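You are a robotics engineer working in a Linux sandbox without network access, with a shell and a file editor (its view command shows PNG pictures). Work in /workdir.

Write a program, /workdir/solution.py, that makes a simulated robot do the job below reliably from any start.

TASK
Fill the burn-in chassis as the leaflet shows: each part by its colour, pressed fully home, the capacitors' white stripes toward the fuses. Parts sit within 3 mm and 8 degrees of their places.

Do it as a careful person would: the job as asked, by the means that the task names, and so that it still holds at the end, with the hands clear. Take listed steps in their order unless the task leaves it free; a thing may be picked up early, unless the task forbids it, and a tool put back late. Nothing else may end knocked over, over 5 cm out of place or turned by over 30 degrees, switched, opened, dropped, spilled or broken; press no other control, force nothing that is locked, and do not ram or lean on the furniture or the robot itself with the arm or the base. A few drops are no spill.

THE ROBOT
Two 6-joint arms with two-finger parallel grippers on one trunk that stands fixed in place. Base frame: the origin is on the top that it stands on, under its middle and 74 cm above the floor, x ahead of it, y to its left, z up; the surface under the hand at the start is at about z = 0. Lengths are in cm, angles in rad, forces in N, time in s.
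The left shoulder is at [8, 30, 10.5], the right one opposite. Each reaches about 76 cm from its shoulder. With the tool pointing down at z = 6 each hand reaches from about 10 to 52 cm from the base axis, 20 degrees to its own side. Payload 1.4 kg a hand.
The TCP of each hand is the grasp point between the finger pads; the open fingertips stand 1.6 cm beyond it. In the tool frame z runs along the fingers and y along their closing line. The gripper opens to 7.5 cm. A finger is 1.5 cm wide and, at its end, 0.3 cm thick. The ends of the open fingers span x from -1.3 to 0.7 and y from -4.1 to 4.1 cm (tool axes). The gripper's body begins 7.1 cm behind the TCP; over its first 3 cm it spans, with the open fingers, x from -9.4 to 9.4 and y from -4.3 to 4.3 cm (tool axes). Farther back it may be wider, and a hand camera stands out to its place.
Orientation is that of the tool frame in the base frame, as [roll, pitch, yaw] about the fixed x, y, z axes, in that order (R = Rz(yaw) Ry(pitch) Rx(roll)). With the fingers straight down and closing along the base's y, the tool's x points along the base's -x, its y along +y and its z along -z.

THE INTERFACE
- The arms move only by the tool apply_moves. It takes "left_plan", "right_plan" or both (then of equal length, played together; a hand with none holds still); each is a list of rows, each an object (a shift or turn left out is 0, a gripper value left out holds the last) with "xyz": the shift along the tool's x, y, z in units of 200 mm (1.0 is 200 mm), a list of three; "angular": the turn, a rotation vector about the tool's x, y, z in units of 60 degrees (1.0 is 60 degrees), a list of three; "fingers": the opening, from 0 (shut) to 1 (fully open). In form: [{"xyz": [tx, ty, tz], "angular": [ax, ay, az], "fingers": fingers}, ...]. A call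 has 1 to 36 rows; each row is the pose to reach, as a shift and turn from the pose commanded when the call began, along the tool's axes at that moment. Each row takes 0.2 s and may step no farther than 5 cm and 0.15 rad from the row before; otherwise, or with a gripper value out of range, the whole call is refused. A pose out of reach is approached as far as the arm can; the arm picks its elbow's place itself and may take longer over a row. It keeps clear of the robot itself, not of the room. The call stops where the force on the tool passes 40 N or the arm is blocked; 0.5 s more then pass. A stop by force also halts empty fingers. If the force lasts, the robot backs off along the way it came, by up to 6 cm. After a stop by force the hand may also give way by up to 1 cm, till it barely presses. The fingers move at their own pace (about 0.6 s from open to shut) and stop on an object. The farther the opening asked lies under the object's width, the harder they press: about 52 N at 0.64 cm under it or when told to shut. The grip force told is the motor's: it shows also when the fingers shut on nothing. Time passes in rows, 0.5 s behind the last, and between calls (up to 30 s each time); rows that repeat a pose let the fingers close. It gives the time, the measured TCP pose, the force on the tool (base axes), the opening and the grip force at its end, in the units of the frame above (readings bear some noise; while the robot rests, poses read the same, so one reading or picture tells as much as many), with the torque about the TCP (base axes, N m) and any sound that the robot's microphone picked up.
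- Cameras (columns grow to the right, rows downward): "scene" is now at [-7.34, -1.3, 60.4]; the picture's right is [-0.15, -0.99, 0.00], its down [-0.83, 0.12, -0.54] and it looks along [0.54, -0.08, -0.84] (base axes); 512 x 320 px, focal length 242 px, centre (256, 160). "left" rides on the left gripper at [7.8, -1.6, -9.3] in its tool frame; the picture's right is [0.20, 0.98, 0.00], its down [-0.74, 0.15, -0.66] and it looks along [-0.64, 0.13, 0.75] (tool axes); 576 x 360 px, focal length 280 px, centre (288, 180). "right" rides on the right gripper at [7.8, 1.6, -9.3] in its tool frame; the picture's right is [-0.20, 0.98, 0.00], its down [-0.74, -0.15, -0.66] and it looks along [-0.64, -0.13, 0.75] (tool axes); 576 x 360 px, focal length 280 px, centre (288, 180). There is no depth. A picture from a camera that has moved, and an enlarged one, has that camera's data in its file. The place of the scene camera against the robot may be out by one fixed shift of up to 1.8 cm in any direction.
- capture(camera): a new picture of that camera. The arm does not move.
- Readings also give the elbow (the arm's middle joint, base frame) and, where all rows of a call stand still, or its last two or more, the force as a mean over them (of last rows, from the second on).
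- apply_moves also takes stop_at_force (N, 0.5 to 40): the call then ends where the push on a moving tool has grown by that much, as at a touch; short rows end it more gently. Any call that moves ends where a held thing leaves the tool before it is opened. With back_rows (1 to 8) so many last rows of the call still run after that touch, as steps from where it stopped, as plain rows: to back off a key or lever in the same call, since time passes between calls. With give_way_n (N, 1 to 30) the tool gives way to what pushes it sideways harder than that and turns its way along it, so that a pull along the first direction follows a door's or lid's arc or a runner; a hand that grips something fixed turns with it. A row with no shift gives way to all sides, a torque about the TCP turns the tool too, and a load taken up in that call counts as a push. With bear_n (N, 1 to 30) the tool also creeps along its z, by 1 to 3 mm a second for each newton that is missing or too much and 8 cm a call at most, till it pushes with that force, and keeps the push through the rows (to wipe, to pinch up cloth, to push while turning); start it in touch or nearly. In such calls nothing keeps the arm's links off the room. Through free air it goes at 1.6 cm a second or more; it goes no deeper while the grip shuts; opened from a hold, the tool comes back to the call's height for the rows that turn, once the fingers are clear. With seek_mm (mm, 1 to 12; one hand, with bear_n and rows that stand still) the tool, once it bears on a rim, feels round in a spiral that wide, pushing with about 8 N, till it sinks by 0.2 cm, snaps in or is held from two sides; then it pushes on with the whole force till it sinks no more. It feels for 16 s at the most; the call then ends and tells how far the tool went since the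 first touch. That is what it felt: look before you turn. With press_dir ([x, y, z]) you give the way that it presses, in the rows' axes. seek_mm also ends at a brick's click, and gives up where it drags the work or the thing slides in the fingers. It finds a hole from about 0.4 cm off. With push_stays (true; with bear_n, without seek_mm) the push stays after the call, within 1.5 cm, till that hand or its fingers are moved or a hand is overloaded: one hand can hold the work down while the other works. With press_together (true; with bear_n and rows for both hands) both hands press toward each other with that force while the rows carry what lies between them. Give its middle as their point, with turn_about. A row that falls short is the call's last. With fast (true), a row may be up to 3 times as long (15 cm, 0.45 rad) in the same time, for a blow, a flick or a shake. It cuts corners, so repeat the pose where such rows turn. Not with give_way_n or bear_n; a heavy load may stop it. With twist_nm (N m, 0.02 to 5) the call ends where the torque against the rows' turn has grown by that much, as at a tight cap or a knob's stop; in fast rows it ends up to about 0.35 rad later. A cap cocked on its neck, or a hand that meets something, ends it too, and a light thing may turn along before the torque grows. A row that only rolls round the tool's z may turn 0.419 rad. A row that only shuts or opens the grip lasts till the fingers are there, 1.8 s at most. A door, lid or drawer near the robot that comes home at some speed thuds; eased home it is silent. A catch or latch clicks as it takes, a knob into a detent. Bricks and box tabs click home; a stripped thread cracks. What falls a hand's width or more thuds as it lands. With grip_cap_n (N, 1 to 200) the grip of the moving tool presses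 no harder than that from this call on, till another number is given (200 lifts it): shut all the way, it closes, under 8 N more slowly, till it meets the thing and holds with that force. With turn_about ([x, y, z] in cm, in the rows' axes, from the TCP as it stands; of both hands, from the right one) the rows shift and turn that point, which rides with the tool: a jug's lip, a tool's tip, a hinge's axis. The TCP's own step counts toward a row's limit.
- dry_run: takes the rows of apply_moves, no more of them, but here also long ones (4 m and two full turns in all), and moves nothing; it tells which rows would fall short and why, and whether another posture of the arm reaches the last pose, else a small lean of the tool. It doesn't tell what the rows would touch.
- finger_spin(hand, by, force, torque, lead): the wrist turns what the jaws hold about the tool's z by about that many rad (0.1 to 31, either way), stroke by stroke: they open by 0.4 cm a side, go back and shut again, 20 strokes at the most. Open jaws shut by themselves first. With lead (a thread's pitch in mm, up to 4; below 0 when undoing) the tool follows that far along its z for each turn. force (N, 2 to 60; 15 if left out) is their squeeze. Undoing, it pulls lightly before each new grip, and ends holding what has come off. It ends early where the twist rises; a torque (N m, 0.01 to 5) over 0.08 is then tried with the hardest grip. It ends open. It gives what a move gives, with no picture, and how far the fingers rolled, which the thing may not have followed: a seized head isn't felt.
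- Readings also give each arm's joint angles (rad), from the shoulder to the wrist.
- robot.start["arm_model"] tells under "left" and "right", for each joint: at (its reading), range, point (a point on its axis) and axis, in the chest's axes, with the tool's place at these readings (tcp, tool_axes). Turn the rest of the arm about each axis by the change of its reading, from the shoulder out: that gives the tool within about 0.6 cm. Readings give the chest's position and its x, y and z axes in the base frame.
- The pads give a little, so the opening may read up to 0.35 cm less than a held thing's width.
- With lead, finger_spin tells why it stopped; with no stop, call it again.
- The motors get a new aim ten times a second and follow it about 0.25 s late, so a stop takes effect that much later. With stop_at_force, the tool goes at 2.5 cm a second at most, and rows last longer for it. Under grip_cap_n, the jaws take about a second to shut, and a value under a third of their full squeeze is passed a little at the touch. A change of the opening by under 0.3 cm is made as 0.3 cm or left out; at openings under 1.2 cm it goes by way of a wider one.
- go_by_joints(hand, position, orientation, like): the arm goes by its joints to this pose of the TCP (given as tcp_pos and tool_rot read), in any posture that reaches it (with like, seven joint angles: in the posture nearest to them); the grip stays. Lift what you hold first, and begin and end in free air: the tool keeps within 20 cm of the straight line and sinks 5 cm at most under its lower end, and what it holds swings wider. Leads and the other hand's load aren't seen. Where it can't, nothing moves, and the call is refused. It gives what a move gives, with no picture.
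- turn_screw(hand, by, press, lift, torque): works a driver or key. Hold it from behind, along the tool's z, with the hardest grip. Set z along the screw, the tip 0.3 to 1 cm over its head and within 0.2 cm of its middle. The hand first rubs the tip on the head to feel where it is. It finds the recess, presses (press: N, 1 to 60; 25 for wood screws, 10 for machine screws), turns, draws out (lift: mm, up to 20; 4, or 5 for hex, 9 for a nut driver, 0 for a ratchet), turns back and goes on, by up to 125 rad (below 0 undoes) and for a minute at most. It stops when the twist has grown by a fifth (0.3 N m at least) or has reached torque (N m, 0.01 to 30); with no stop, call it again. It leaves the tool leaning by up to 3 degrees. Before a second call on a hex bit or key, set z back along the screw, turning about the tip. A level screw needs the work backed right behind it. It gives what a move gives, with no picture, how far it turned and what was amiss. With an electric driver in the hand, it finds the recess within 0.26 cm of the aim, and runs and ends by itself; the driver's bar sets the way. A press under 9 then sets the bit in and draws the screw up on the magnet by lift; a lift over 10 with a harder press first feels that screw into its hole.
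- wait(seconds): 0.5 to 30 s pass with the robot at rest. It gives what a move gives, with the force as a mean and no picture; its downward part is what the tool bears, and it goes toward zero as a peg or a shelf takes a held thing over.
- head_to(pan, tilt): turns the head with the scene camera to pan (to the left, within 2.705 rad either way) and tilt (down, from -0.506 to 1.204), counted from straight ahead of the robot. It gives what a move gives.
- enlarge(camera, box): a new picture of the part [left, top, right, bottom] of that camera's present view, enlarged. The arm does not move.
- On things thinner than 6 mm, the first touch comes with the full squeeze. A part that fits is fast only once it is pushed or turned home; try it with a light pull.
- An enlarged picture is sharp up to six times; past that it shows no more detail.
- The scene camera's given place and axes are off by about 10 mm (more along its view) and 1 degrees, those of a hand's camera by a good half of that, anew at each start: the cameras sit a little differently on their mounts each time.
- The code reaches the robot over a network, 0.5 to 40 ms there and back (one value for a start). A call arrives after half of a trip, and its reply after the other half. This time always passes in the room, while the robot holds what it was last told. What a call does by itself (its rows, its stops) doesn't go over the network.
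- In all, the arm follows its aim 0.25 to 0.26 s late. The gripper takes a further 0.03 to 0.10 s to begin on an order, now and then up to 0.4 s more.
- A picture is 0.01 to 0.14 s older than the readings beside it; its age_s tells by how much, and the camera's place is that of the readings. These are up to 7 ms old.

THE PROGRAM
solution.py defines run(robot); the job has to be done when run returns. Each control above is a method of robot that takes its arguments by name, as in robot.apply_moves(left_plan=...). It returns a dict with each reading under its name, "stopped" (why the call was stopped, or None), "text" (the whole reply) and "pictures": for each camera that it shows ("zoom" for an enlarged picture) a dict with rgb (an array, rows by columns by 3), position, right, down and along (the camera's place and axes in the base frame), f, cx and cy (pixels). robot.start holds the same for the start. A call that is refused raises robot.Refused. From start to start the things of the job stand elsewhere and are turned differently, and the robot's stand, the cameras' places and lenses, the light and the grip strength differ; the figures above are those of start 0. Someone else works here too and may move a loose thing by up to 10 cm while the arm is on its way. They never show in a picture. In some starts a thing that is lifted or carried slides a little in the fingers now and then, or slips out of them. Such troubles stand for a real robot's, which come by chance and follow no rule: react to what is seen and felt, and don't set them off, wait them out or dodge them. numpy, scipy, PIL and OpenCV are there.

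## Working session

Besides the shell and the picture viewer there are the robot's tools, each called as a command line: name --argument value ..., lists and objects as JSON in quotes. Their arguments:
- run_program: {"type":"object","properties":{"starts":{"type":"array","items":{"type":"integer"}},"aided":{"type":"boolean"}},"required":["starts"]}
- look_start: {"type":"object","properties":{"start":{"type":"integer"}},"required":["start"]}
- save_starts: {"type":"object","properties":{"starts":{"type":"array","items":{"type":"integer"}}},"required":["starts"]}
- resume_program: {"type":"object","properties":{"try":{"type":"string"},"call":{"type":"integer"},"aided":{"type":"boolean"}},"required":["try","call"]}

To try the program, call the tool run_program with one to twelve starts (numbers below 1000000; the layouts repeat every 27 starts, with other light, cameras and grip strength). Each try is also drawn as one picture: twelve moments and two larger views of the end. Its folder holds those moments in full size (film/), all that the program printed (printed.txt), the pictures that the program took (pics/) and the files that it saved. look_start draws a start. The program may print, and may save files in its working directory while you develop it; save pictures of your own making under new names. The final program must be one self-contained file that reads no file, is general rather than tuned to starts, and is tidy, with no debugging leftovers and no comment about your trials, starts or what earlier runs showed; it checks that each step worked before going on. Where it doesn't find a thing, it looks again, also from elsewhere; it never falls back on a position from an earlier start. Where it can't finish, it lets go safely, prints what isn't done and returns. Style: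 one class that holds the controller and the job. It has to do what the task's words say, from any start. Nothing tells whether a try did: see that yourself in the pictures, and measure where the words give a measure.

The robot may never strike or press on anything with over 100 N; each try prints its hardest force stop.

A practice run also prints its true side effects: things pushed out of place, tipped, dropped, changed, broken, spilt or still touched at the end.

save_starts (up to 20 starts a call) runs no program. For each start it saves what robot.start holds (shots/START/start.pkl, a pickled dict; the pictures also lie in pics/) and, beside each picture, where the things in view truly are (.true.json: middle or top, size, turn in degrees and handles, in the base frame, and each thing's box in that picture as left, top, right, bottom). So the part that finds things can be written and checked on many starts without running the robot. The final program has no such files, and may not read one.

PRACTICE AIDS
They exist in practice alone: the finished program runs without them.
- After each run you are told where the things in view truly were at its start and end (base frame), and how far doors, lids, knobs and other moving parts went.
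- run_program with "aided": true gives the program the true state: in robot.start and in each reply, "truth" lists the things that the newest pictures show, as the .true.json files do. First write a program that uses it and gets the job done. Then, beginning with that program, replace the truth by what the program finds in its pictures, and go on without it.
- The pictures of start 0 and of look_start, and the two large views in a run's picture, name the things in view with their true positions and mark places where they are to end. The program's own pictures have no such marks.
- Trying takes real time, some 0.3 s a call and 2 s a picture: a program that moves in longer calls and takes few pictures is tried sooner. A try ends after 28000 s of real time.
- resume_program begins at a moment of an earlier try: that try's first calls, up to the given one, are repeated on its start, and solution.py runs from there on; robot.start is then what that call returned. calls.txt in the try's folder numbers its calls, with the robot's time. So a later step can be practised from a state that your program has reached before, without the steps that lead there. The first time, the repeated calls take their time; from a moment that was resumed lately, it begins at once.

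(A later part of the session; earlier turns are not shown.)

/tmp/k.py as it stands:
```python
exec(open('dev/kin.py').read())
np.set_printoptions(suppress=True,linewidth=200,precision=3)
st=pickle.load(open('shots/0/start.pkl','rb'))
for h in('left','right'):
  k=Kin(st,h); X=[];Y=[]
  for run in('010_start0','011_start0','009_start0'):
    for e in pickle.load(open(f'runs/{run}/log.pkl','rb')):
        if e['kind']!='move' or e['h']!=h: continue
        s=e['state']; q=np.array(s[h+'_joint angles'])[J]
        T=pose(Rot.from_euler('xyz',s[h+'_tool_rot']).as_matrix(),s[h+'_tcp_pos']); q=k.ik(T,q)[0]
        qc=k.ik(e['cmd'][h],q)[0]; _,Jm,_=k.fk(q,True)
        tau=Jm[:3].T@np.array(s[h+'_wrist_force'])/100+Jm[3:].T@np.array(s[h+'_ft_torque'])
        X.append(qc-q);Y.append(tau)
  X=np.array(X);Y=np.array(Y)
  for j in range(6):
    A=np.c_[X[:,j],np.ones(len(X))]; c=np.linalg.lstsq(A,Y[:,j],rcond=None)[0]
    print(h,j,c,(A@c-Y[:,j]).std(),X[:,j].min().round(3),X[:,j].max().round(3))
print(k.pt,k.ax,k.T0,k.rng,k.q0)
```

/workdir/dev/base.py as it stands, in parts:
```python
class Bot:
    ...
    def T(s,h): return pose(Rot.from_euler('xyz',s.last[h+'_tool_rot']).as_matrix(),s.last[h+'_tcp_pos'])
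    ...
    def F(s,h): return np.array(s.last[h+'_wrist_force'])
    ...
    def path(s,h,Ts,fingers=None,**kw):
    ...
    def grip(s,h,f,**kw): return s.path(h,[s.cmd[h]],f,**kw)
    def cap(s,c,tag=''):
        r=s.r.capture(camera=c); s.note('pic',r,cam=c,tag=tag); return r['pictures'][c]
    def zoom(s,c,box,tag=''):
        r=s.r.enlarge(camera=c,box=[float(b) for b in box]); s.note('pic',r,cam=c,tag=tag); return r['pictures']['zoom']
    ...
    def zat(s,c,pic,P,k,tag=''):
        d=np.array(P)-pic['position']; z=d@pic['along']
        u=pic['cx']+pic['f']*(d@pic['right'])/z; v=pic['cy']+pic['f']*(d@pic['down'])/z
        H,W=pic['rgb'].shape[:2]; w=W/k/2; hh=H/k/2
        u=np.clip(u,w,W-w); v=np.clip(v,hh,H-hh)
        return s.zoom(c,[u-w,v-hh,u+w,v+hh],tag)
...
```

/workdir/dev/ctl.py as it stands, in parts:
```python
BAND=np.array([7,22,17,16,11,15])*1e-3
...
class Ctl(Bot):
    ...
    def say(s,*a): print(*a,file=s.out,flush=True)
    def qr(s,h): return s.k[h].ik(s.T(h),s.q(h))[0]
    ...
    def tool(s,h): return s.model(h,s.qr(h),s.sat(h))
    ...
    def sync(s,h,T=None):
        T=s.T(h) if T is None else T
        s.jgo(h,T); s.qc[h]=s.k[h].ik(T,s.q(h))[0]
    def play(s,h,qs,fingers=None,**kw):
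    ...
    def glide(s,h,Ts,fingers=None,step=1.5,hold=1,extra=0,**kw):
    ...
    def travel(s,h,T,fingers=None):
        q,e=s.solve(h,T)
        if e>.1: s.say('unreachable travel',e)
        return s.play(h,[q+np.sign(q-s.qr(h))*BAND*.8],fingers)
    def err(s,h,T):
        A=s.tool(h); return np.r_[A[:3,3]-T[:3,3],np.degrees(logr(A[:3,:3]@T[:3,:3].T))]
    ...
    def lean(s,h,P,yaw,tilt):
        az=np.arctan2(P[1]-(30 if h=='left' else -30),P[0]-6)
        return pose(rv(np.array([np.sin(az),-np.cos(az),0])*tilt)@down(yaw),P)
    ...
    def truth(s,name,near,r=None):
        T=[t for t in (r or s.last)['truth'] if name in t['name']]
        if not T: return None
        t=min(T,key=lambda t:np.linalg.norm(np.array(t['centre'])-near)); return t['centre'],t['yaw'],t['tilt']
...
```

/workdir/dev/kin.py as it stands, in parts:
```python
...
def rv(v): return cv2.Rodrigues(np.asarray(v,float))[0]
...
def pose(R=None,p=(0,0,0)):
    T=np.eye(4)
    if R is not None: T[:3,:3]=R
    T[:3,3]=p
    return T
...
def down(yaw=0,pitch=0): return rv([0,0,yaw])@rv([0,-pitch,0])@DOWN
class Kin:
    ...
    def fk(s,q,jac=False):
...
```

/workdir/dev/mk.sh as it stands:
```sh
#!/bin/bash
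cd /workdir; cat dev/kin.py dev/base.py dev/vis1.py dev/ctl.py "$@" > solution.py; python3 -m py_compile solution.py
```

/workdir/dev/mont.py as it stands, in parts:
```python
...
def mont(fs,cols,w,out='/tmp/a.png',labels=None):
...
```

```bash
cd /workdir; cat runs/012_start0/out.txt | cut -c1-220; python3 - <<'E'
import glob,sys
sys.path.insert(0,'dev'); from mont import mont
mont([f for f in sorted(glob.glob('runs/012_start0/pics/*zoom.png'))][-9:],3,512)
E
```

```text
relay [ 38.5 -25.    3.6] -90.0 0
at [-0.12 -0.07 -0.37 -0.27  0.68 -0.38]
up [ 38.4 -25.1  10.1] -90.0 1 [ 38.38 -25.06  11.58] 2.72
hover [ 0.    0.   -0.35] -90.0 1 [ 0.03 -0.1  -0.34 -0.4   0.25 -0.54]
0.5 [-0.1   0.   -0.65] -90.0 1 [-0.11 -0.07 -0.55 -0.35  0.3  -0.74] [7.3 5.3 1.9] [ -7.26 -23.82  16.22 -20.01   8.65   5.25] None None
0.8 [-0.1   0.   -0.65] -90.0 1 [-0.11 -0.08 -0.56 -0.1   0.12 -0.75] [6.5 4.9 3.8] [ -6.37 -17.82  18.45 -23.58  10.45   6.13] None None
1.1 [-0.1   0.   -0.65] -90.0 1 [-0.14 -0.07 -0.61 -0.11 -0.   -0.74] [6.4 5.1 5. ] [ -6.96 -14.76  23.89 -30.39   9.42   5.51] None None
1.5 [-0.1   0.   -0.65] -90.0 1 [-0.15 -0.1  -0.64  0.13 -0.31 -0.75] [7.4 4.5 6. ] [ -6.39  -5.86  24.72 -33.75  10.18   6.06] None None
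2 [-0.1   0.   -0.75] -90.0 1 [-0.14 -0.13 -0.75  0.31 -0.55 -0.75] [6.6 4.3 7. ] [ -5.67   1.18  29.47 -40.57  10.62   6.76] None None
2.5 [-0.1  -0.1  -0.85] -90.0 2 [-0.17 -0.12 -0.83  0.48 -0.98 -0.74] [5.7 4.8 8.2] [ -6.37  12.    29.64 -44.03   9.52   6.05] None None
3 [-0.1  -0.1  -0.85] -90.0 2 [-0.18 -0.13 -0.87  0.84 -1.28 -0.89] [ 5.3  2.6 10.8] [ -5.31  22.83  31.1  -48.94  11.99   5.14] None None
3.5 [-0.2  -0.1  -0.95] -90.0 2 [-0.21 -0.12 -0.92  0.96 -1.46 -0.81] [ 4.5  3.7 11.5] [ -5.69  29.57  38.98 -59.96  12.12   5.78] None None
4 [-0.2  -0.1  -0.95] -90.0 3 [-0.23 -0.12 -0.96  1.01 -1.68 -0.87] [ 3.8  2.8 12.7] [ -6.03  37.64  45.39 -70.53  10.86   4.46] None None
5 [-0.2  -0.1  -0.95] -90.0 3 [-0.28 -0.11 -1.01  1.4  -2.32 -0.85] [ 2.6  2.1 17.2] [ -6.37  59.97  50.35 -84.79  11.     4.25] None None
gles: [0.538, 0.541, 0.0, 1.351, 1.23, 1.587, 0.553]
right_elbow: [19.38, -21.99, 33.09]
right joints allow a turn about the tool's z of: [1.396, -2.618]
chest position: [-0.02, 0.01, 10.49]
chest axes: [[1.0, 0.0, 0.0002], [0.0, 1.0, -0.0001], [-0.0002, 0.0001, 1.0]]
head pan, tilt: [-0.119, 0.951]
end (array([37.2, -8.8,  5.7]), -90.0, 3)
link [ 30.5 -31.5   3.1] -90.0 0
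at [-0.24 -0.02 -0.32  0.28  0.78  0.64]
up [ 30.5 -31.5   8. ] -90.0 3 [ 30.3  -31.47  11.61] 2.98
hover [0. 0. 0.] -91.0 2 [-0.05 -0.07  0.09 -0.15 -0.13 -0.65]
0.5 [ 0.   0.  -0.5] -91.0 2 [-0.   -0.09 -0.4  -0.09 -0.19 -0.8 ] [5.3 2.3 2.4] [ -5.5  -17.67  14.44 -14.58   8.62   6.31] None None
0.8 [ 0.   0.  -0.8] -91.0 2 [-0.01 -0.09 -0.75 -0.08 -0.21 -0.8 ] [6.7 2.8 2.1] [ -5.62 -17.05  11.96 -12.72   8.62   6.19] None None
1.1 [ 0.   0.  -0.9] -91.0 2 [-0.04 -0.11 -0.76  0.03 -0.42 -0.8 ] [7.1 3.1 4.4] [ -5.33 -11.31  15.2  -17.24   9.     6.47] None None
1.5 [ 0.   0.  -0.9] -91.0 2 [-0.07 -0.09 -0.8   0.08 -0.61 -0.8 ] [6.7 3.1 5.3] [ -5.85  -6.42  22.66 -26.45   8.82   5.95] None None
2 [-0.1  0.  -1.5] -91.0 1 [-0.12 -0.11 -1.45  0.28 -0.61 -0.81] [3.8 2.5 3.6] [ -4.84  -3.11  12.02 -17.99  11.6    6.99] None None
2.5 [-0.1  0.  -1.8] -91.0 1 [-0.13 -0.09 -1.75  0.28 -0.73 -0.94] [4.5 3.3 4. ] [ -5.18  -0.18  15.73 -22.83  10.88   4.65] None None
3 [-0.1  0.  -1.9] -91.0 1 [-0.15 -0.09 -1.8   0.34 -0.91 -0.94] [5.8 2.9 7.3] [ -5.34   5.64  25.88 -35.65  10.69   4.48] None None
3.5 [-0.1  0.  -1.9] -91.0 1 [-0.19 -0.12 -1.82  0.57 -1.4  -0.94] [4.7 2.  9. ] [ -4.79  18.44  27.45 -41.1   11.43   5.06] None None
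4 [-0.1  0.  -1.9] -91.0 1 [-0.21 -0.11 -1.84  0.62 -1.7  -0.93] [ 5.1  3.1 11.1] [ -5.29  26.8   35.2  -52.22  10.5    4.58] None None
5 [-0.1  0.  -1.9] -91.0 1 [-0.24 -0.11 -1.9   0.94 -2.51 -0.91] [ 2.9  2.7 16.4] [ -5.22  49.12  43.23 -67.34  10.86   4.78] None None
gles: [0.356, 0.384, 0.0, 1.531, 1.204, 1.593, 0.38]
right_elbow: [17.21, -25.82, 35.01]
right joints allow a turn about the tool's z of: [1.745, -2.443]
chest position: [-0.02, 0.01, 10.49]
chest axes: [[1.0, 0.0, 0.0002], [0.0, 1.0, -0.0001], [-0.0002, 0.0001, 1.0]]
head pan, tilt: [-0.119, 0.951]
end (array([ 37.3, -16.8,   4.9]), -90.0, 0)
yellow [ 30.5 -25.    3.1] -90.0 0
at [-0.1   0.02 -0.3   0.02  0.76  0.24]
up [ 30.5 -25.    9.8] -91.0 0 [ 30.4  -24.93  11.34] 2.99
hover [-0.2 -0.1 -0.4] -91.0 1 [-0.18 -0.16 -0.26 -0.54  0.62 -0.66]
hover [ 0.   0.1 -0. ] -90.0 2 [-0.05  0.07 -0.06 -0.01  0.16 -0.59]
hover [0.  0.1 0.1] -91.0 2 [-0.01  0.07  0.06  0.01 -0.17 -0.51]
hover [-0.1 -0.1 -0.4] -90.0 2 [-0.12 -0.04 -0.32 -0.22  0.41 -0.46]
hover [-0.2 -0.2 -0.4] -90.0 2 [-0.1  -0.17 -0.37 -0.36  0.31 -0.12]
0.5 [-0.2 -0.2  1.2] -90.0 2 [-0.24 -0.2   1.15 -0.37  0.7   0.1 ] [-3.7 -4.7 -1. ] [  8.49  23.06 -14.84   1.     1.87   2.59] None None
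0.8 [-0.2 -0.1  1. ] -90.0 2 [-0.24 -0.19  0.99 -0.54  0.82  0.1 ] [-2.4 -2.9  0.4] [ 7.89 20.38 -5.92 -7.28  0.97  2.03] None None
1.1 [0. 0. 1.] -90.0 2 [-0.08 -0.03  0.94 -0.27  0.5   0.08] [-0.7 -1.1  3.3] [  7.41  19.32   6.86 -11.19   1.24   1.32] None None
1.5 [0.1 0.1 0.7] -90.0 2 [ 0.05  0.07  0.64 -0.17  0.27  0.07] [ 0.6 -1.8  2.6] [  7.08  18.49  13.14 -12.29   0.37   0.84] None None
2 [0.1 0.1 0.1] -90.0 2 [ 0.03  0.06  0.04 -0.29  0.45  0.08] [-0.9 -1.7  1.7] [  7.02  16.75  11.21 -12.22   0.65   0.88] None None
2.5 [ 0.1  0.2 -0.3] -90.0 2 [ 0.08  0.12 -0.4  -0.16  0.4   0.14] [ 0.  -0.4  2.7] [  7.05  17.16  13.45 -12.83   1.54   1.89] None None
3 [ 0.1  0.2 -0.4] -90.0 2 [ 0.12  0.15 -0.42 -0.06  0.3   0.14] [3.1 1.5 7.4] [  7.18  20.89  27.16 -27.47   1.87   1.96] None None
3.5 [ 0.1  0.2 -0.4] -90.0 2 [ 0.1   0.17 -0.44 -0.07  0.18  0.15] [ 6.   3.9 11.6] [  6.47  26.19  38.81 -42.86   0.69   1.17] None None
4 [ 0.1  0.2 -0.4] -90.0 2 [ 0.09  0.17 -0.46  0.04  0.06  0.14] [ 5.1  2.5 12.5] [  6.61  33.31  47.84 -56.2    1.02   1.25] None None
5 [ 0.1  0.2 -0.4] -90.0 2 [ 0.03  0.14 -0.51  0.38 -0.4   0.14] [ 4.5  1.8 17.7] [  6.47  54.92  54.95 -74.94   0.8    0.89] None None
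joint angles: [0.674, 0.511, 0.0, 1.391, 1.288, 1.583, 0.667]
right_elbow: [17.61, -20.7, 33.5]
right joints allow a turn about the tool's z of: [1.396, -2.793]
chest position: [-0.02, 0.01, 10.49]
chest axes: [[1.0, 0.0, 0.0002], [0.0, 1.0, 0.0], [-0.0002, 0.0, 1.0]]
head pan, tilt: [-0.119, 0.951]
end (array([25.7, -6. ,  1.3]), -93.0, 87)
```

View /tmp/a.png

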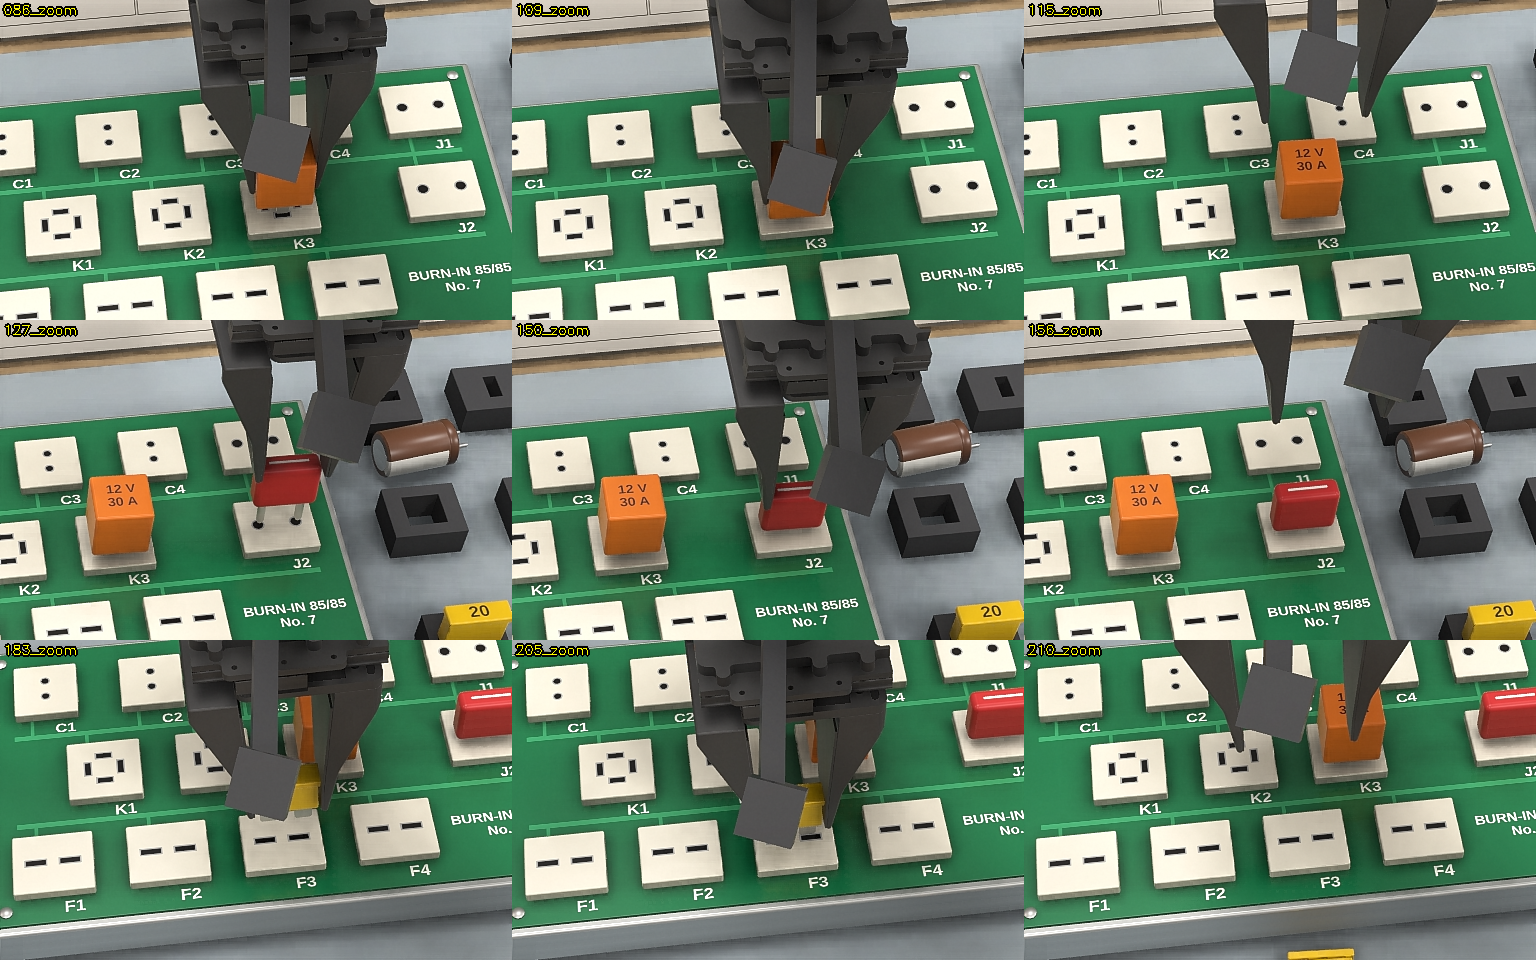

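```bash
cd /workdir; cat > dev/e8.py <<'E'
def job(b):
    st=pickle.load(open('/workdir/runs/010_start0/state.pkl','rb')); b.__dict__.update({k:st[k] for k in('cal','obs','M','org')})
    h='right'; b.last=b.r.wait(seconds=.5); b.sync(h); sc=b.cap('scene')
    def tr(name,P):
        c,y,t=b.truth(name,np.array(P)); return np.array(c),y,t
    for name,P,tcp,w,S,zc in(('yellow',[30.5,-25,3.1],5.0,4.6,[32.2,-6],5.9),('relay',[38.5,-25,3.6],5.5,4.2,[37.4,-8.7],6.25)):
        G=pose(down(0),[P[0],P[1],tcp])
        b.travel(h,pose(None,[0,0,5])@G,w/7.5); b.cap(h); b.glide(h,G); b.say('at',b.err(h,G)); b.grip(h,0,grip_cap_n=200); b.last=b.r.wait(seconds=1)
        b.glide(h,pose(None,[0,0,6])@G); b.cap(h)
        for o in[(.2,0),(0,.2),(-.2,-.1),(.1,-.3),(-.3,.2),(0,0)]:
            c,y,t=tr(name,b.tool(h)[:3,3]); A=b.tool(h); b.say('up',c-A[:3,3],y,t,b.last[h+'_width'])
            off=c-A[:3,3]; goal=np.r_[S,zc]; G=pose(rv([0,0,np.radians(-90-y)])@A[:3,:3],goal-off+np.r_[o,.6])
            b.travel(h,pose(None,[0,0,3])@G); b.glide(h,G); c,y,t=tr(name,goal); b.say('hover',c-goal,y,t)
            t0=b.last['time_s']; r=b.path(h,[b.cmd[h]]*2,bear_n=25,seek_mm=5); c,y,t=tr(name,goal)
            b.say('  ->',c-goal,y,t,b.F(h),round(b.last['time_s']-t0,1),[l for l in r['text'].split('\n') if not l.startswith(('left','right_','chest','head','time','right j'))])
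            b.cap(h)
            if o==(0,0): break
            b.sync(h); b.glide(h,pose(None,[0,0,8])@b.tool(h))
        b.sync(h); b.grip(h,w/7.5); b.glide(h,pose(None,[0,0,6])@b.tool(h)); b.say('end',tr(name,goal)); b.zat('scene',sc,goal,6)
E
dev/mk.sh dev/e8.py
```

```text
(no output)
```

resume_program --try "010_start0" --call 61 --aided true

```text
start 0: the program ran to its end; ended at 346 s after 93 calls; force stops 0; side effects: none; picture: runs/013_start0/film.png
truly, at the start (base frame, cm): blue plug-in capacitor middle [41.9, 12.6, 2.1], turned 155.0 degrees; brown plug-in capacitor middle [42.6, 25.7, 2.1], turned 135.0 degrees; brown plug-in capacitor middle [43.1, -26.2, 2.1], turned 7.0 degrees; blue plug-in capacitor middle [43.0, -36.1, 2.1], turned 147.0 degrees; orange plug-in relay middle [38.5, 13.0, 3.6], turned -90.0 degrees; orange plug-in relay middle [51.0, 20.1, 2.1], turned -89.0 degrees; orange plug-in relay middle [38.5, -25.0, 3.6], turned -90.0 degrees; red shorting link middle [53.5, -37.7, 1.2], turned 73.0 degrees; red shorting link middle [30.5, -31.5, 3.1], turned -90.0 degrees; yellow blade fuse middle [30.5, -25.0, 3.1], turned -90.0 degrees; blue blade fuse middle [32.0, 9.8, 2.0], turned -179.0 degrees; yellow blade fuse middle [31.3, 26.7, 1.3], turned -123.0 degrees; blue blade fuse middle [26.9, 21.0, 1.3], turned 152.0 degrees; burn-in chassis middle [37.5, -6.0, 2.5], turned -90.0 degrees; burn-in kit board middle [36.5, -6.0, 1.3], turned -90.0 degrees; burn-in leaflet middle [63.5, -13.0, 13.3], turned -90.0 degrees
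truly, at the end (base frame, cm): blue plug-in capacitor middle [41.9, 12.7, 2.0], turned 156.0 degrees; brown plug-in capacitor middle [42.6, 25.8, 2.1], turned 135.0 degrees; brown plug-in capacitor middle [43.2, -26.2, 2.1], turned 7.0 degrees; blue plug-in capacitor middle [43.1, -36.1, 2.1], turned 147.0 degrees; orange plug-in relay middle [38.5, 13.0, 3.6], turned -90.0 degrees; orange plug-in relay middle [51.0, 20.2, 2.1], turned -89.0 degrees; orange plug-in relay middle [35.1, -7.7, 5.5], turned -75.0 degrees; red shorting link middle [53.6, -37.7, 0.9], turned 74.0 degrees; red shorting link middle [30.5, -31.5, 3.1], turned -90.0 degrees; yellow blade fuse middle [32.1, -6.0, 5.3], turned -90.0 degrees; blue blade fuse middle [32.0, 9.9, 2.0], turned -180.0 degrees; yellow blade fuse middle [31.4, 26.7, 1.3], turned -123.0 degrees; blue blade fuse middle [26.9, 21.0, 1.3], turned 152.0 degrees; burn-in chassis middle [37.5, -5.9, 2.5], turned -90.0 degrees; burn-in kit board middle [36.5, -6.0, 1.3], turned -90.0 degrees; burn-in leaflet middle [63.5, -13.0, 13.3], turned -90.0 degrees
```

```bash
cd /workdir; cat runs/013_start0/out.txt | cut -c1-330
```

```text
at [-0.16  0.02 -0.37 -0.01  0.74 -0.25]
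up [ 0.14 -0.03 -1.47] -89.0 2 2.95
hover [ 0.3 -0.2  0.1] -91.0 1
  -> [ 0.4 -0.1  0. ] -92.0 3 [-5.7 -5.3  8.9] 17.3 ['the right tool went since the first touch: [-0.02, 0.08, 0.01]']
unreachable 1.453165474531698
up [ 0.26  0.05 -1.5 ] -92.0 5 2.95
hover [-0.1  0.3  0.8] -89.0 6
  -> [0.  0.2 0. ] -89.0 5 [-6.8 -2.9 10.5] 17.9 ['the right tool went since the first touch: [0.06, 0.01, 0.01]']
up [ 0.16  0.04 -1.49] -89.0 5 2.95
hover [-0.3 -0.2  0.3] -90.0 5
  -> [-0.2  0.  -0.4] -90.0 4 [-2.7 -1.3  8.2] 17.9 ['the right tool went since the first touch: [0.15, 0.24, -0.42]']
up [ 0.12  0.06 -1.47] -90.0 3 2.96
hover [-0.1 -0.4  0.4] -90.0 3
  -> [ 0.  -0.4  0. ] -91.0 3 [-4.2 -1.1 10.7] 17.7 ['the right tool went since the first touch: [0.07, 0.03, 0.02]']
up [ 0.08  0.02 -1.44] -90.0 3 2.96
hover [-0.3  0.3  0.6] -91.0 3
  -> [-0.4  0.3  0. ] -92.0 5 [-4.4 -6.6  8.9] 18.2 ['the right tool went since the first touch: [-0.07, 0.05, -0.03]']
up [ 0.18 -0.01 -1.46] -92.0 5 2.96
hover [-0.1 -0.1  0.2] -89.0 4
  -> [-0.2  0.  -0.7] -90.0 4 [-4.9 -1.7 10.3] 17.7 ['the right tool went since the first touch: [0.05, -0.03, -0.36]']
end (array([32.1, -6. ,  5.2]), -90.0, 3)
at [-0.14 -0.11 -0.25 -0.11  0.58  0.3 ]
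up [ 0.12 -0.01 -1.66] -91.0 0 2.71
hover [ 0.2  -0.1   0.35] -90.0 0
  -> [0.2  0.   0.05] -91.0 2 [-6.1 -5.7  9.9] 17.9 ['the right tool went since the first touch: [0.01, 0.12, 0.0]']
unreachable 6.320544617490263
up [ 0.41  0.18 -1.62] -90.0 13 2.71
hover [-0.2   0.    0.25] -90.0 12
  -> [0.   0.1  0.15] -89.0 14 [ 1.8  4.2 12.7] 17.5 ['the right tool went since the first touch: [0.11, -0.03, -0.01]']
up [ 0.29  0.17 -1.55] -89.0 13 2.71
hover [-0.2  -0.1   0.65] -90.0 14
  -> [0.3  0.3  0.15] -88.0 21 [-4.   0.5 10.1] 17.9 ['the right tool went since the first touch: [0.15, 0.1, -0.08]']
up [ 0.39  0.39 -1.42] -89.0 20 2.71
hover [ 0.   -0.5   0.45] -90.0 20
  -> [ 0.5  -0.1   0.15] -89.0 23 [-1.5  1.5 13. ] 18.1 ['the right tool went since the first touch: [0.11, -0.06, 0.01]']
up [ 0.33  0.45 -1.48] -90.0 23 2.71
hover [-0.3   0.1   0.75] -90.0 23
  -> [0.3  0.6  0.15] -91.0 22 [-9.2 -6.1 10.2] 18.2 ['the right tool went since the first touch: [0.09, 0.12, 0.03]']
up [ 0.32  0.31 -1.43] -91.0 21 2.71
hover [-0.1   0.2   0.45] -90.0 22
  -> [0.4  0.6  0.05] -91.0 21 [-8.6 -5.9  8.7] 17.9 ['the right tool went since the first touch: [0.06, 0.17, 0.03]']
end (array([35.1, -7.7,  5.5]), -75.0, 90)
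```

```bash
cd /workdir; cat dev/e4.py; ls runs/009_start0 runs/008_start0; cat runs/009_start0/out.txt 2>/dev/null| head -70 | cut -c1-200; head -c 3500 runs/009_start0/printed.txt
```

```text
def job(b):
    t0=time.time(); rng=np.random.default_rng(1)
    np.set_printoptions(suppress=True,linewidth=170,precision=1)
    for h,sg in(('right',1),('left',-1)):
        b.jgo(h,pose(down(1.*sg,0),[12,-14*sg,6]))
        for f in (1,.65,.4,.2,0):
            b.grip(h,f); b.r.wait(seconds=.5); p=b.cap(h,'fing')
            if f in(1,.4,0): b.zat(h,p,(b.T(h)@[0,0,.5,1])[:3],2.5,'fingz')
        b.grip(h,1)
        b.jgo(h,pose(down(0,.1),[32,-30*sg,12]))
    h='right'; k=b.k[h]
    b.jgo(h,pose(down(0,.2),[40,-14,10]))
    qc=k.ik(b.cmd[h],b.q(h))[0]; qr=k.ik(b.T(h),b.q(h))[0]; q0=qc.copy()
    steps=[30]+[2]*5+[-8]*5+[-2]*6+[8]*4+[2]*6+[-60,60,-60,60] 
    for st in steps:
        qc=qc+st*1e-3*np.array([.4,1,-1,1,.6,1]); b.path(h,[k.fk(qc)]); q=k.ik(b.T(h),b.q(h))[0]
        print(st,'dq',(q-qr)*1e3,'e',(qc-q)*1e3,b.F(h)); qr=q
    for i in range(3):
        b.last=b.r.wait(seconds=2); q=k.ik(b.T(h),b.q(h))[0]; print('wait dq',(q-qr)*1e3); qr=q
    print('real',time.time()-t0)
runs/008_start0:
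calls.txt
film
film.png
log.pkl
pics
printed.txt
solution.py

runs/009_start0:
calls.txt
film
film.png
log.pkl
out.txt
pics
printed.txt
solution.py
state.pkl
mount right [-1.32 -1.65  1.72 -0.09 -0.   -0.16] [ 10.57   5.89  10.6    3.4  -21.25  -9.31]
obs 21 [ 1.43  0.51 -1.69  2.24  2.39  9.39]
obs 23 [ 0.86 -0.71  0.04  0.27 -3.19 -0.35]
obs 27 [ 0.05  0.62  0.04  0.49  1.04 -0.  ]
obs 20 [-0.94  0.4   0.34 -1.68  1.04  0.35]
obs 23 [-0.21 -0.16 -0.05 -0.97  0.46 -0.07]
obs 18 [-0.15 -0.11  0.02 -0.02  0.11 -0.01]
cal [-0.    0.01 -0.02  0.01 -0.03  0.12 -0.   -0.   -0.    0.   -0.   -0.   -0.05 -0.22 -0.06 -0.   -0.02 -0.01  1.21 -0.85 -1.02  0.09 -0.02  0.03]
mount left [-1.32  0.73  1.65  0.04 -0.    0.1 ] [-6.01  3.37 -6.82  5.63 12.85 -8.97]
obs 17 [ 0.03  3.83 -0.69 -4.65 -1.62 -8.76]
obs 13 [ 1.09  1.02  0.54 -2.21 -3.32 -1.84]
obs 18 [ 0.36 -0.33  0.34 -0.71  0.86  0.1 ]
obs 15 [-0.12  0.13  0.01  1.09 -0.5  -0.11]
obs 12 [-0.04  0.1  -0.03  0.28  0.35 -0.1 ]
obs 17 [-0.03  0.18 -0.04  0.09 -0.25  0.03]
cal [-0.04 -0.03  0.04  0.02 -0.02  0.14  0.   -0.   -0.    0.    0.   -0.    0.62 -3.72  0.25  0.03  0.   -0.06  0.62  0.41 -0.55 -0.05 -0.   -0.02]
at [-0.21 -0.29  1.92 -1.33 -0.16  0.32] [ 2.9  1.  14.6]
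at [-0.27 -0.19  1.88 -1.24 -0.52 -0.7 ] [ 3.6  0.1 13.3]
grip 1.16 8.5 ([49.0, -35.4, 2.1], 0.0, 90)
up [-0.14 -0.05  3.97  0.14  0.26  0.1 ] ([49.0, -35.4, 2.1], 0.0, 90)
at [-0.82 -0.05  0.85 -0.16  2.36  0.13] [ 4.2  0.3 15.1]
at [-0.82 -0.03  0.85 -0.15  2.22  0.13] [ 4.   1.7 15.4]
grip 0.6 9.7 ([31.3, 26.7, 1.3], -123.0, 87)
up [-0.07  0.1   4.33  0.18 -0.25  0.12] ([31.3, 26.7, 1.3], -123.0, 87)
5 0.0 15.0 ([49.0, -35.4, 2.1], 0.0, 90)
2 0.0 15.0 ([49.0, -35.4, 2.1], 0.0, 90)
1 0.0 14.9 ([49.0, -35.4, 2.1], 0.0, 90)
5 0.0 19.4 ([31.3, 26.7, 1.3], -123.0, 87)
2 0.0 19.8 ([31.3, 26.7, 1.3], -123.0, 87)
1 0.0 19.8 ([31.3, 26.7, 1.3], -123.0, 87)
```

```bash
cd /workdir; cat runs/008_start0/printed.txt | cut -c1-150 | head -42;  grep -m1 "apply_moves" runs/008_start0/calls.txt
```

```text
30 dq [  4.7  19.5 -25.8   7.4  30.6  59.8] e [  0.3  24.6 -27.8  23.7  11.8  14.2] [-7.  -3.2 -2.8]
2 dq [ 0.2  6.1 -9.4 10.3  2.9  3.7] e [  0.9  20.6 -20.4  15.4  10.   12.4] [-7.2 -3.9 -3.4]
2 dq [-0.2  0.8 -1.6  3.4  0.9  0. ] e [  1.9  21.7 -20.9  14.   10.3  14.4] [-6.1 -4.2 -2.7]
2 dq [-0.2  7.1 -6.9  5.8  3.   7.1] e [  2.9  16.6 -15.9  10.2   8.6   9.3] [-6.2 -3.5 -2.3]
2 dq [-0.5  0.9 -1.3  2.3 -0.6  1.7] e [  4.2  17.7 -16.7   9.9  10.4   9.6] [-7.1 -3.8 -2.7]
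2 dq [-0.1  0.4 -0.9  0.5 -0.  -0.1] e [  5.1  19.3 -17.8  11.4  11.6  11.7] [-7.1 -4.7 -3.4]
-8 dq [0. 0. 0. 0. 0. 0.] e [ 1.9 11.3 -9.8  3.4  6.8  3.7] [-5.2 -2.3 -2.1]
-8 dq [-1.7 -2.1  3.  -2.6 -1.3  0.2] e [ 0.4  5.4 -4.7 -2.   3.3 -4.4] [-3.3 -1.1 -1. ]
-8 dq [-0.9 -0.9  0.9 -1.1 -0.  -2.9] e [-1.9 -1.7  2.4 -8.9 -1.5 -9.5] [1.5 1.1 1.1]
-8 dq [0. 0. 0. 0. 0. 0.] e [ -5.1  -9.7  10.4 -16.9  -6.3 -17.5] [1.  1.2 1.2]
-8 dq [ -1.3   0.1   5.5 -11.3  -2.2 -13.5] e [ -7.1 -17.8  12.9 -13.6  -8.8 -12. ] [6.4 3.8 2.1]
-2 dq [ 0.4  0.1 -0.1 -1.5  1.5 -1.7] e [ -8.3 -19.8  15.  -14.1 -11.5 -12.3] [5.5 3.1 2.2]
-2 dq [0. 0. 0. 0. 0. 0.] e [ -9.1 -21.8  17.  -16.1 -12.7 -14.3] [5.8 3.6 2.4]
-2 dq [-1.4 -0.4  0.7 -0.3 -4.6 -6.5] e [ -8.5 -23.4  18.3 -17.8  -9.3  -9.8] [4.9 3.3 0.9]
-2 dq [0. 0. 0. 0. 0. 0.] e [ -9.3 -25.4  20.3 -19.8 -10.5 -11.8] [4.  3.6 1.9]
-2 dq [  0.2  -2.4  11.7 -11.9  -0.7  -3.9] e [-10.3 -25.   10.6  -9.9 -10.9  -9.9] [7.1 5.  2.1]
-2 dq [-2.8 -3.4  4.  -4.1 -5.2 -1.1] e [ -8.3 -23.7   8.6  -7.8  -6.9 -10.8] [8.3 4.8 2.1]
8 dq [ 1.   2.1 -3.   3.1  2.5  1.2] e [ -6.1 -17.8   3.7  -3.   -4.6  -3.9] [ 2.6  1.7 -0.3]
8 dq [ 0.7 -2.   2.7 -2.4  1.3  2.5] e [-3.5 -7.8 -7.1  7.4 -1.1  1.6] [ 1.6  1.6 -1. ]
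8 dq [ 1.7  0.3 -0.1 -0.3 -0.1 -0.3] e [ -2.   -0.2 -15.   15.7   3.7   9.9] [-0.1 -0.1 -1.3]
8 dq [ 1.1  2.8 -8.8 15.2  0.8  8.9] e [  0.1   5.  -14.2   8.5   7.8   9. ] [-5.  -3.8 -2.7]
2 dq [-0.3  0.  -0.   1.1 -0.1  1.8] e [  1.2   7.  -16.2   9.4   9.1   9.2] [-3.4 -2.3 -2.2]
2 dq [ 0.9 -0.4  0.1 -0.6  0.6  0.8] e [  1.1   9.4 -18.3  12.    9.7  10.4] [-4.5 -1.5 -1.8]
2 dq [-0.5 -0.2 -1.3  2.5 -0.2  1.5] e [  2.4  11.6 -19.   11.5  11.1  10.9] [-7.1 -2.5 -3.7]
2 dq [ 0.8 -0.4  0.2  0.1 -0.2 -1.2] e [  2.4  14.  -21.2  13.3  12.5  14.1] [-6.9 -3.4 -3. ]
2 dq [-0.9 -0.5 -2.9  2.1 -0.4  5.9] e [  4.1  16.5 -20.4  13.2  14.1  10.2] [-6.5 -3.9 -2.4]
2 dq [-0.5  1.8 -2.5  2.8 -0.3  3.6] e [  5.5  16.7 -19.8  12.4  15.6   8.6] [-5.5 -3.9 -3.2]
-60 dq [ -9.1 -18.4  28.8 -29.6  -7.8 -33.2] e [ -9.5 -24.9  11.3 -18.1 -12.6 -18.2] [7.  4.3 1.6]
60 dq [  5.   12.4 -29.8  21.    7.9  24. ] e [  9.5  22.7 -18.9  20.9  15.5  17.8] [-6.6 -4.3 -2.4]
-60 dq [ -6.2 -13.3  33.1 -21.2 -10.4 -25.1] e [ -8.2 -23.9   8.  -17.9 -10.1 -17.1] [7.2 4.8 2. ]
60 dq [  7.9  17.9 -38.4  24.5  13.6  25. ] e [  7.8  18.1 -13.5  17.6  12.4  17.9] [-6.  -4.5 -2.4]
wait dq [ 1.   3.1 -2.  10.2  2.6  6.8]
wait dq [-0.4 -0.2 -0.2 -0.6 -1.9 -0.5]
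wait dq [ 0.7 -1.1  1.1 -1.8  1.   0.6]
real 49.81483769416809
2 2.2 s apply_moves
```

```bash
cd /workdir; sed -i "s/for run in('010_start0','011_start0','009_start0')/for run in('012_start0',)/; s/for h in('left','right')/for h in('right',)/; s/^print(k.pt.*//" /tmp/k.py; python3 /tmp/k.py; python3 - <<'E'
import pickle
for run in('012_start0','013_start0'):
  L=pickle.load(open(f'/workdir/runs/{run}/log.pkl','rb'))
  ks=set()
  for i,e in enumerate(L):
    ks|=set(e['r'])
    t=e['r']['text']
    if any(w in t.lower() for w in('click','sound','thud','heard')): print(run,i,[l for l in t.split('\n') if any(w in l.lower() for w in('click','sound','thud','heard'))])
  print(ks)
p=[e for e in L if e['kind']=='pic'][2]['r']['pictures']; p=list(p.values())[0]; print({k:v for k,v in p.items() if k!='rgb'})
E
```

```text
right 0 [-37.835  -0.   ] 0.1899683863264558 -0.01 0.009
right 1 [-43.788  -0.739] 1.6117089332529995 -0.029 0.06
right 2 [-94.493  -0.154] 0.7708438271593457 -0.032 0.055
right 3 [25.513  0.195] 0.8971941271357563 -0.085 0.03
right 4 [-14.886  -0.006] 0.16036861594538449 -0.01 0.014
right 5 [-4.011  0.02 ] 0.11710527835399107 -0.03 0.035
{'right_tool_rot', 'left_elbow', 'chest axes', 'left_ft_torque', 'right_tcp_pos', 'right_elbow', 'left_grasp_force', 'taken', 'stopped', 'right_mean force', 'chest position', 'right_wrist_force', 'right_joint angles', 'right_width', '6.00 times; it has an f, cx and cy of its own', 'text', 'left_joint angles', 'right_ft_torque', 'left_width', 'truth', '5.99 times; it has an f, cx and cy of its own', "right joints allow a turn about the tool's z of", 'head pan, tilt', 'left_tcp_pos', 'pictures', 'right_grasp_force', 'left_tool_rot', 'left_wrist_force', 'left_mean force', 'time_s'}
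{'right_tool_rot', 'left_elbow', 'the right tool went since the first touch', 'chest axes', 'left_ft_torque', 'right_tcp_pos', 'right_elbow', 'left_grasp_force', 'taken', 'stopped', 'right_mean force', 'chest position', 'right_wrist_force', 'right_joint angles', 'right_width', '6.00 times; it has an f, cx and cy of its own', 'text', 'left_joint angles', 'right_ft_torque', 'left_width', 'truth', "right joints allow a turn about the tool's z of", 'head pan, tilt', 'left_tcp_pos', 'pictures', 'right_grasp_force', 'left_tool_rot', 'left_wrist_force', 'left_mean force', 'time_s'}
{'position': array([ 22.64, -23.58,  20.66]), 'right': array([ 0.1944,  0.9805, -0.0283]), 'down': array([ 0.7553, -0.1313,  0.642 ]), 'along': array([ 0.6258, -0.1462, -0.7661]), 'f': 280.0, 'cx': 288.0, 'cy': 180.0, 'age_s': 0.112}
```

```bash
cd /workdir; cat > dev/e9.py <<'E'
def job(b):
    st=pickle.load(open('/workdir/runs/010_start0/state.pkl','rb')); b.__dict__.update({k:st[k] for k in('cal','obs','M','org')})
    h='right'; b.last=b.r.wait(seconds=.5); b.sync(h); k=b.k[h]; rng=np.random.default_rng(0)
    b.travel(h,b.lean(h,[38,-8,9],0,.15)); q=b.qr(h); b.play(h,[q]*2)
    np.set_printoptions(precision=1)
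    for j in(3,0,4,2,1):
      for mode in('back','back1','dither','direct'):
        E=[];O=[]; base=b.qc[h].copy(); u=np.eye(6)[j]; col=k.fk(base,True)[1][:3,j]; p0=b.T(h)[:3,3]; B=BAND[j]
        for i in range(7):
            t=rng.uniform(-6,6)*1e-3; cur=(b.T(h)[:3,3]-p0)@col/(col@col)
            if mode=='back': seq=[t-B-.025,t-B-.025,t+B,t+B,t+B,t]
            if mode=='back1': seq=[t-B-.025,t+B,t+B,t]
            if mode=='dither': seq=[t+(-1)**n*(B+a) for n,a in enumerate([.03,.024,.018,.014,.011,.008,.006,.004,.002,0])]+[t]
            if mode=='direct': s=np.sign(t-cur); seq=[t+s*B]*2+[t]
            b.play(h,[base+u*x for x in seq]); d=b.T(h)[:3,3]-p0; a=d@col/(col@col)
            E.append((a-t)*np.linalg.norm(col)*10); O.append(np.linalg.norm(d-a*col)*10)
        b.say(j,mode,np.array(E),'sd',np.std(E).round(2),'other',np.array(O))
        b.play(h,[b.qr(h)])
E
dev/mk.sh dev/e9.py
```

```text
(no output)
```

resume_program --try "010_start0" --call 61 --aided false

```text
start 0: the program crashed; ended at 57 s after 0 calls; force stops 0; side effects: none; picture: runs/014_start0/film.png
truly, at the start (base frame, cm): blue plug-in capacitor middle [41.9, 12.6, 2.1], turned 155.0 degrees; brown plug-in capacitor middle [42.6, 25.7, 2.1], turned 135.0 degrees; brown plug-in capacitor middle [43.1, -26.2, 2.1], turned 7.0 degrees; blue plug-in capacitor middle [43.0, -36.1, 2.1], turned 147.0 degrees; orange plug-in relay middle [38.5, 13.0, 3.6], turned -90.0 degrees; orange plug-in relay middle [51.0, 20.1, 2.1], turned -89.0 degrees; orange plug-in relay middle [38.5, -25.0, 3.6], turned -90.0 degrees; red shorting link middle [53.5, -37.7, 1.2], turned 73.0 degrees; red shorting link middle [30.5, -31.5, 3.1], turned -90.0 degrees; yellow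 blade fuse middle [30.5, -25.0, 3.1], turned -90.0 degrees; blue blade fuse middle [32.0, 9.8, 2.0], turned -179.0 degrees; yellow blade fuse middle [31.3, 26.7, 1.3], turned -123.0 degrees; blue blade fuse middle [26.9, 21.0, 1.3], turned 152.0 degrees; burn-in chassis middle [37.5, -6.0, 2.5], turned -90.0 degrees; burn-in kit board middle [36.5, -6.0, 1.3], turned -90.0 degrees; burn-in leaflet middle [63.5, -13.0, 13.3], turned -90.0 degrees
truly, at the end (base frame, cm): blue plug-in capacitor middle [41.9, 12.6, 2.1], turned 155.0 degrees; brown plug-in capacitor middle [42.6, 25.7, 2.1], turned 135.0 degrees; brown plug-in capacitor middle [43.1, -26.2, 2.1], turned 7.0 degrees; blue plug-in capacitor middle [43.0, -36.1, 2.1], turned 147.0 degrees; orange plug-in relay middle [38.5, 13.0, 3.6], turned -90.0 degrees; orange plug-in relay middle [51.0, 20.1, 2.1], turned -89.0 degrees; orange plug-in relay middle [38.5, -25.0, 3.6], turned -90.0 degrees; red shorting link middle [30.5, -31.5, 3.1], turned -90.0 degrees; yellow blade fuse middle [30.5, -25.0, 3.1], turned -90.0 degrees; blue blade fuse middle [32.0, 9.8, 2.0], turned -179.0 degrees; yellow blade fuse middle [31.3, 26.7, 1.3], turned -123.0 degrees; blue blade fuse middle [26.9, 21.0, 1.3], turned 152.0 degrees; burn-in chassis middle [37.5, -6.0, 2.5], turned -90.0 degrees; burn-in kit board middle [36.5, -6.0, 1.3], turned -90.0 degrees; burn-in leaflet middle [63.5, -13.0, 13.3], turned -90.0 degrees
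Traceback (most recent call last):
  File "solution.py", line 259, in run
    b=Ctl(robot)
  File "solution.py", line 169, in __init__
    s.org=[t for t in robot.start['truth'] if 'chassis' in t['name']][0]['centre'][:2] if 'arm_model' in robot.start else None
                      ~~~~~~~~~~~^^^^^^^^^
KeyError: 'truth'
```

```bash
cd /workdir; cat runs/014_start0/out.txt | cut -c1-330
```

```text
(no output)
```

resume_program --try "010_start0" --call 61 --aided true

```text
start 0: the program ran to its end; ended at 317 s after 164 calls; force stops 0; side effects: none; picture: runs/015_start0/film.png
truly, at the start (base frame, cm): blue plug-in capacitor middle [41.9, 12.6, 2.1], turned 155.0 degrees; brown plug-in capacitor middle [42.6, 25.7, 2.1], turned 135.0 degrees; brown plug-in capacitor middle [43.1, -26.2, 2.1], turned 7.0 degrees; blue plug-in capacitor middle [43.0, -36.1, 2.1], turned 147.0 degrees; orange plug-in relay middle [38.5, 13.0, 3.6], turned -90.0 degrees; orange plug-in relay middle [51.0, 20.1, 2.1], turned -89.0 degrees; orange plug-in relay middle [38.5, -25.0, 3.6], turned -90.0 degrees; red shorting link middle [53.5, -37.7, 1.2], turned 73.0 degrees; red shorting link middle [30.5, -31.5, 3.1], turned -90.0 degrees; yellow blade fuse middle [30.5, -25.0, 3.1], turned -90.0 degrees; blue blade fuse middle [32.0, 9.8, 2.0], turned -179.0 degrees; yellow blade fuse middle [31.3, 26.7, 1.3], turned -123.0 degrees; blue blade fuse middle [26.9, 21.0, 1.3], turned 152.0 degrees; burn-in chassis middle [37.5, -6.0, 2.5], turned -90.0 degrees; burn-in kit board middle [36.5, -6.0, 1.3], turned -90.0 degrees; burn-in leaflet middle [63.5, -13.0, 13.3], turned -90.0 degrees
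truly, at the end (base frame, cm): blue plug-in capacitor middle [41.9, 12.6, 2.1], turned 155.0 degrees; brown plug-in capacitor middle [42.6, 25.7, 2.1], turned 135.0 degrees; brown plug-in capacitor middle [43.1, -26.2, 2.1], turned 7.0 degrees; blue plug-in capacitor middle [43.0, -36.1, 2.1], turned 147.0 degrees; orange plug-in relay middle [38.5, 13.0, 3.6], turned -90.0 degrees; orange plug-in relay middle [51.0, 20.1, 2.1], turned -89.0 degrees; orange plug-in relay middle [38.5, -25.0, 3.6], turned -90.0 degrees; red shorting link middle [53.5, -37.7, 1.2], turned 73.0 degrees; red shorting link middle [30.5, -31.5, 3.1], turned -90.0 degrees; yellow blade fuse middle [30.5, -25.0, 3.1], turned -90.0 degrees; blue blade fuse middle [32.0, 9.8, 2.0], turned -179.0 degrees; yellow blade fuse middle [31.3, 26.7, 1.3], turned -123.0 degrees; blue blade fuse middle [26.9, 21.0, 1.3], turned 152.0 degrees; burn-in chassis middle [37.5, -6.0, 2.5], turned -90.0 degrees; burn-in kit board middle [36.5, -6.0, 1.3], turned -90.0 degrees; burn-in leaflet middle [63.5, -13.0, 13.3], turned -90.0 degrees
```

```bash
cd /workdir; cat runs/015_start0/out.txt | cut -c1-330
```

```text
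3 back [ 0.8  1.5 -0.3  0.2  1.2  1.3  0.5] sd 0.59 other [1.2 1.3 1.7 1.6 1.4 1.6 1.9]
3 back1 [ 0.5 -1.4  1.3  1.3  1.5  0.2  0.9] sd 0.94 other [0.4 0.4 0.2 0.6 0.3 0.2 0.1]
3 dither [0.6 0.7 0.9 1.2 0.7 0.9 1. ] sd 0.19 other [0.4 0.3 0.4 0.8 0.5 0.5 0.6]
3 direct [ 0.6  1.5  0.6  0.6  0.1  0.7 -0.2] sd 0.48 other [0.2 0.5 0.2 0.6 0.2 0.4 0.1]
0 back [ 0.3 -0.2 -0.8  0.  -0.4 -0.3 -0.9] sd 0.38 other [0.1 0.2 0.2 0.4 0.4 0.3 0.2]
0 back1 [-0.8 -1.4 -1.  -0.2 -0.4  0.2 -0.1] sd 0.53 other [0.1 0.1 0.1 0.4 0.1 0.3 0.1]
0 dither [ 0.3  0.3  0.2 -0.6  0.8 -0.3 -0.2] sd 0.43 other [0.8 0.9 0.8 0.6 0.4 0.1 0.1]
0 direct [-1.  -0.4  0.3 -0.6  0.4  0.1  0.2] sd 0.48 other [0.3 0.3 0.2 0.1 0.1 0.2 0.2]
4 back [-0.4 -0.4 -0.4 -0.8 -0.8 -0.4 -0.2] sd 0.19 other [0.1 0.3 0.1 0.  0.4 0.4 0.4]
4 back1 [-0.3  0.1 -0.6 -0.3  0.1  0.4  0.3] sd 0.35 other [0.  0.3 0.3 0.2 0.1 0.  0.1]
4 dither [ 0.5  0.3  0.5  0.1  0.1 -0.1  0.2] sd 0.19 other [0.  0.4 0.3 0.2 0.3 0.3 0.4]
4 direct [-0.1  0.5  0.8 -0.   0.4  0.2  0.1] sd 0.31 other [0.3 0.2 0.3 0.2 0.2 0.2 0.3]
2 back [1.1 4.5 3.8 2.4 2.3 2.6 2.6] sd 1.02 other [0.1 0.2 0.8 0.6 0.5 0.6 0.8]
2 back1 [-2.3 -0.2 -1.2 -1.   3.3  1.1 -4.1] sd 2.19 other [0.6 0.2 0.3 0.3 0.2 0.9 0.3]
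2 dither [ 1.   2.   2.  -0.3 -0.3  0.   0.4] sd 0.92 other [0.5 0.6 0.3 0.4 0.4 0.4 0.7]
2 direct [-0.  -1.2  2.7 -0.6 -1.9 -0.4 -3.6] sd 1.79 other [0.3 0.3 0.3 0.2 0.2 0.4 0.8]
1 back [ 3.5  1.4  2.6  1.2 -1.   0.8  0.9] sd 1.32 other [0.3 0.7 0.2 0.3 0.  0.4 0.9]
1 back1 [1.5 0.3 0.8 0.6 1.6 2.  0.3] sd 0.62 other [0.3 0.3 0.6 0.3 0.7 0.3 0.4]
1 dither [1.8 4.2 3.9 4.1 2.9 3.  3.2] sd 0.79 other [0.5 0.8 0.2 0.1 0.7 0.2 0.2]
1 direct [ 0.   1.   0.5 -0.4  0.4  1.3  3.4] sd 1.15 other [0.1 0.8 0.9 0.4 0.9 0.3 0.3]
```

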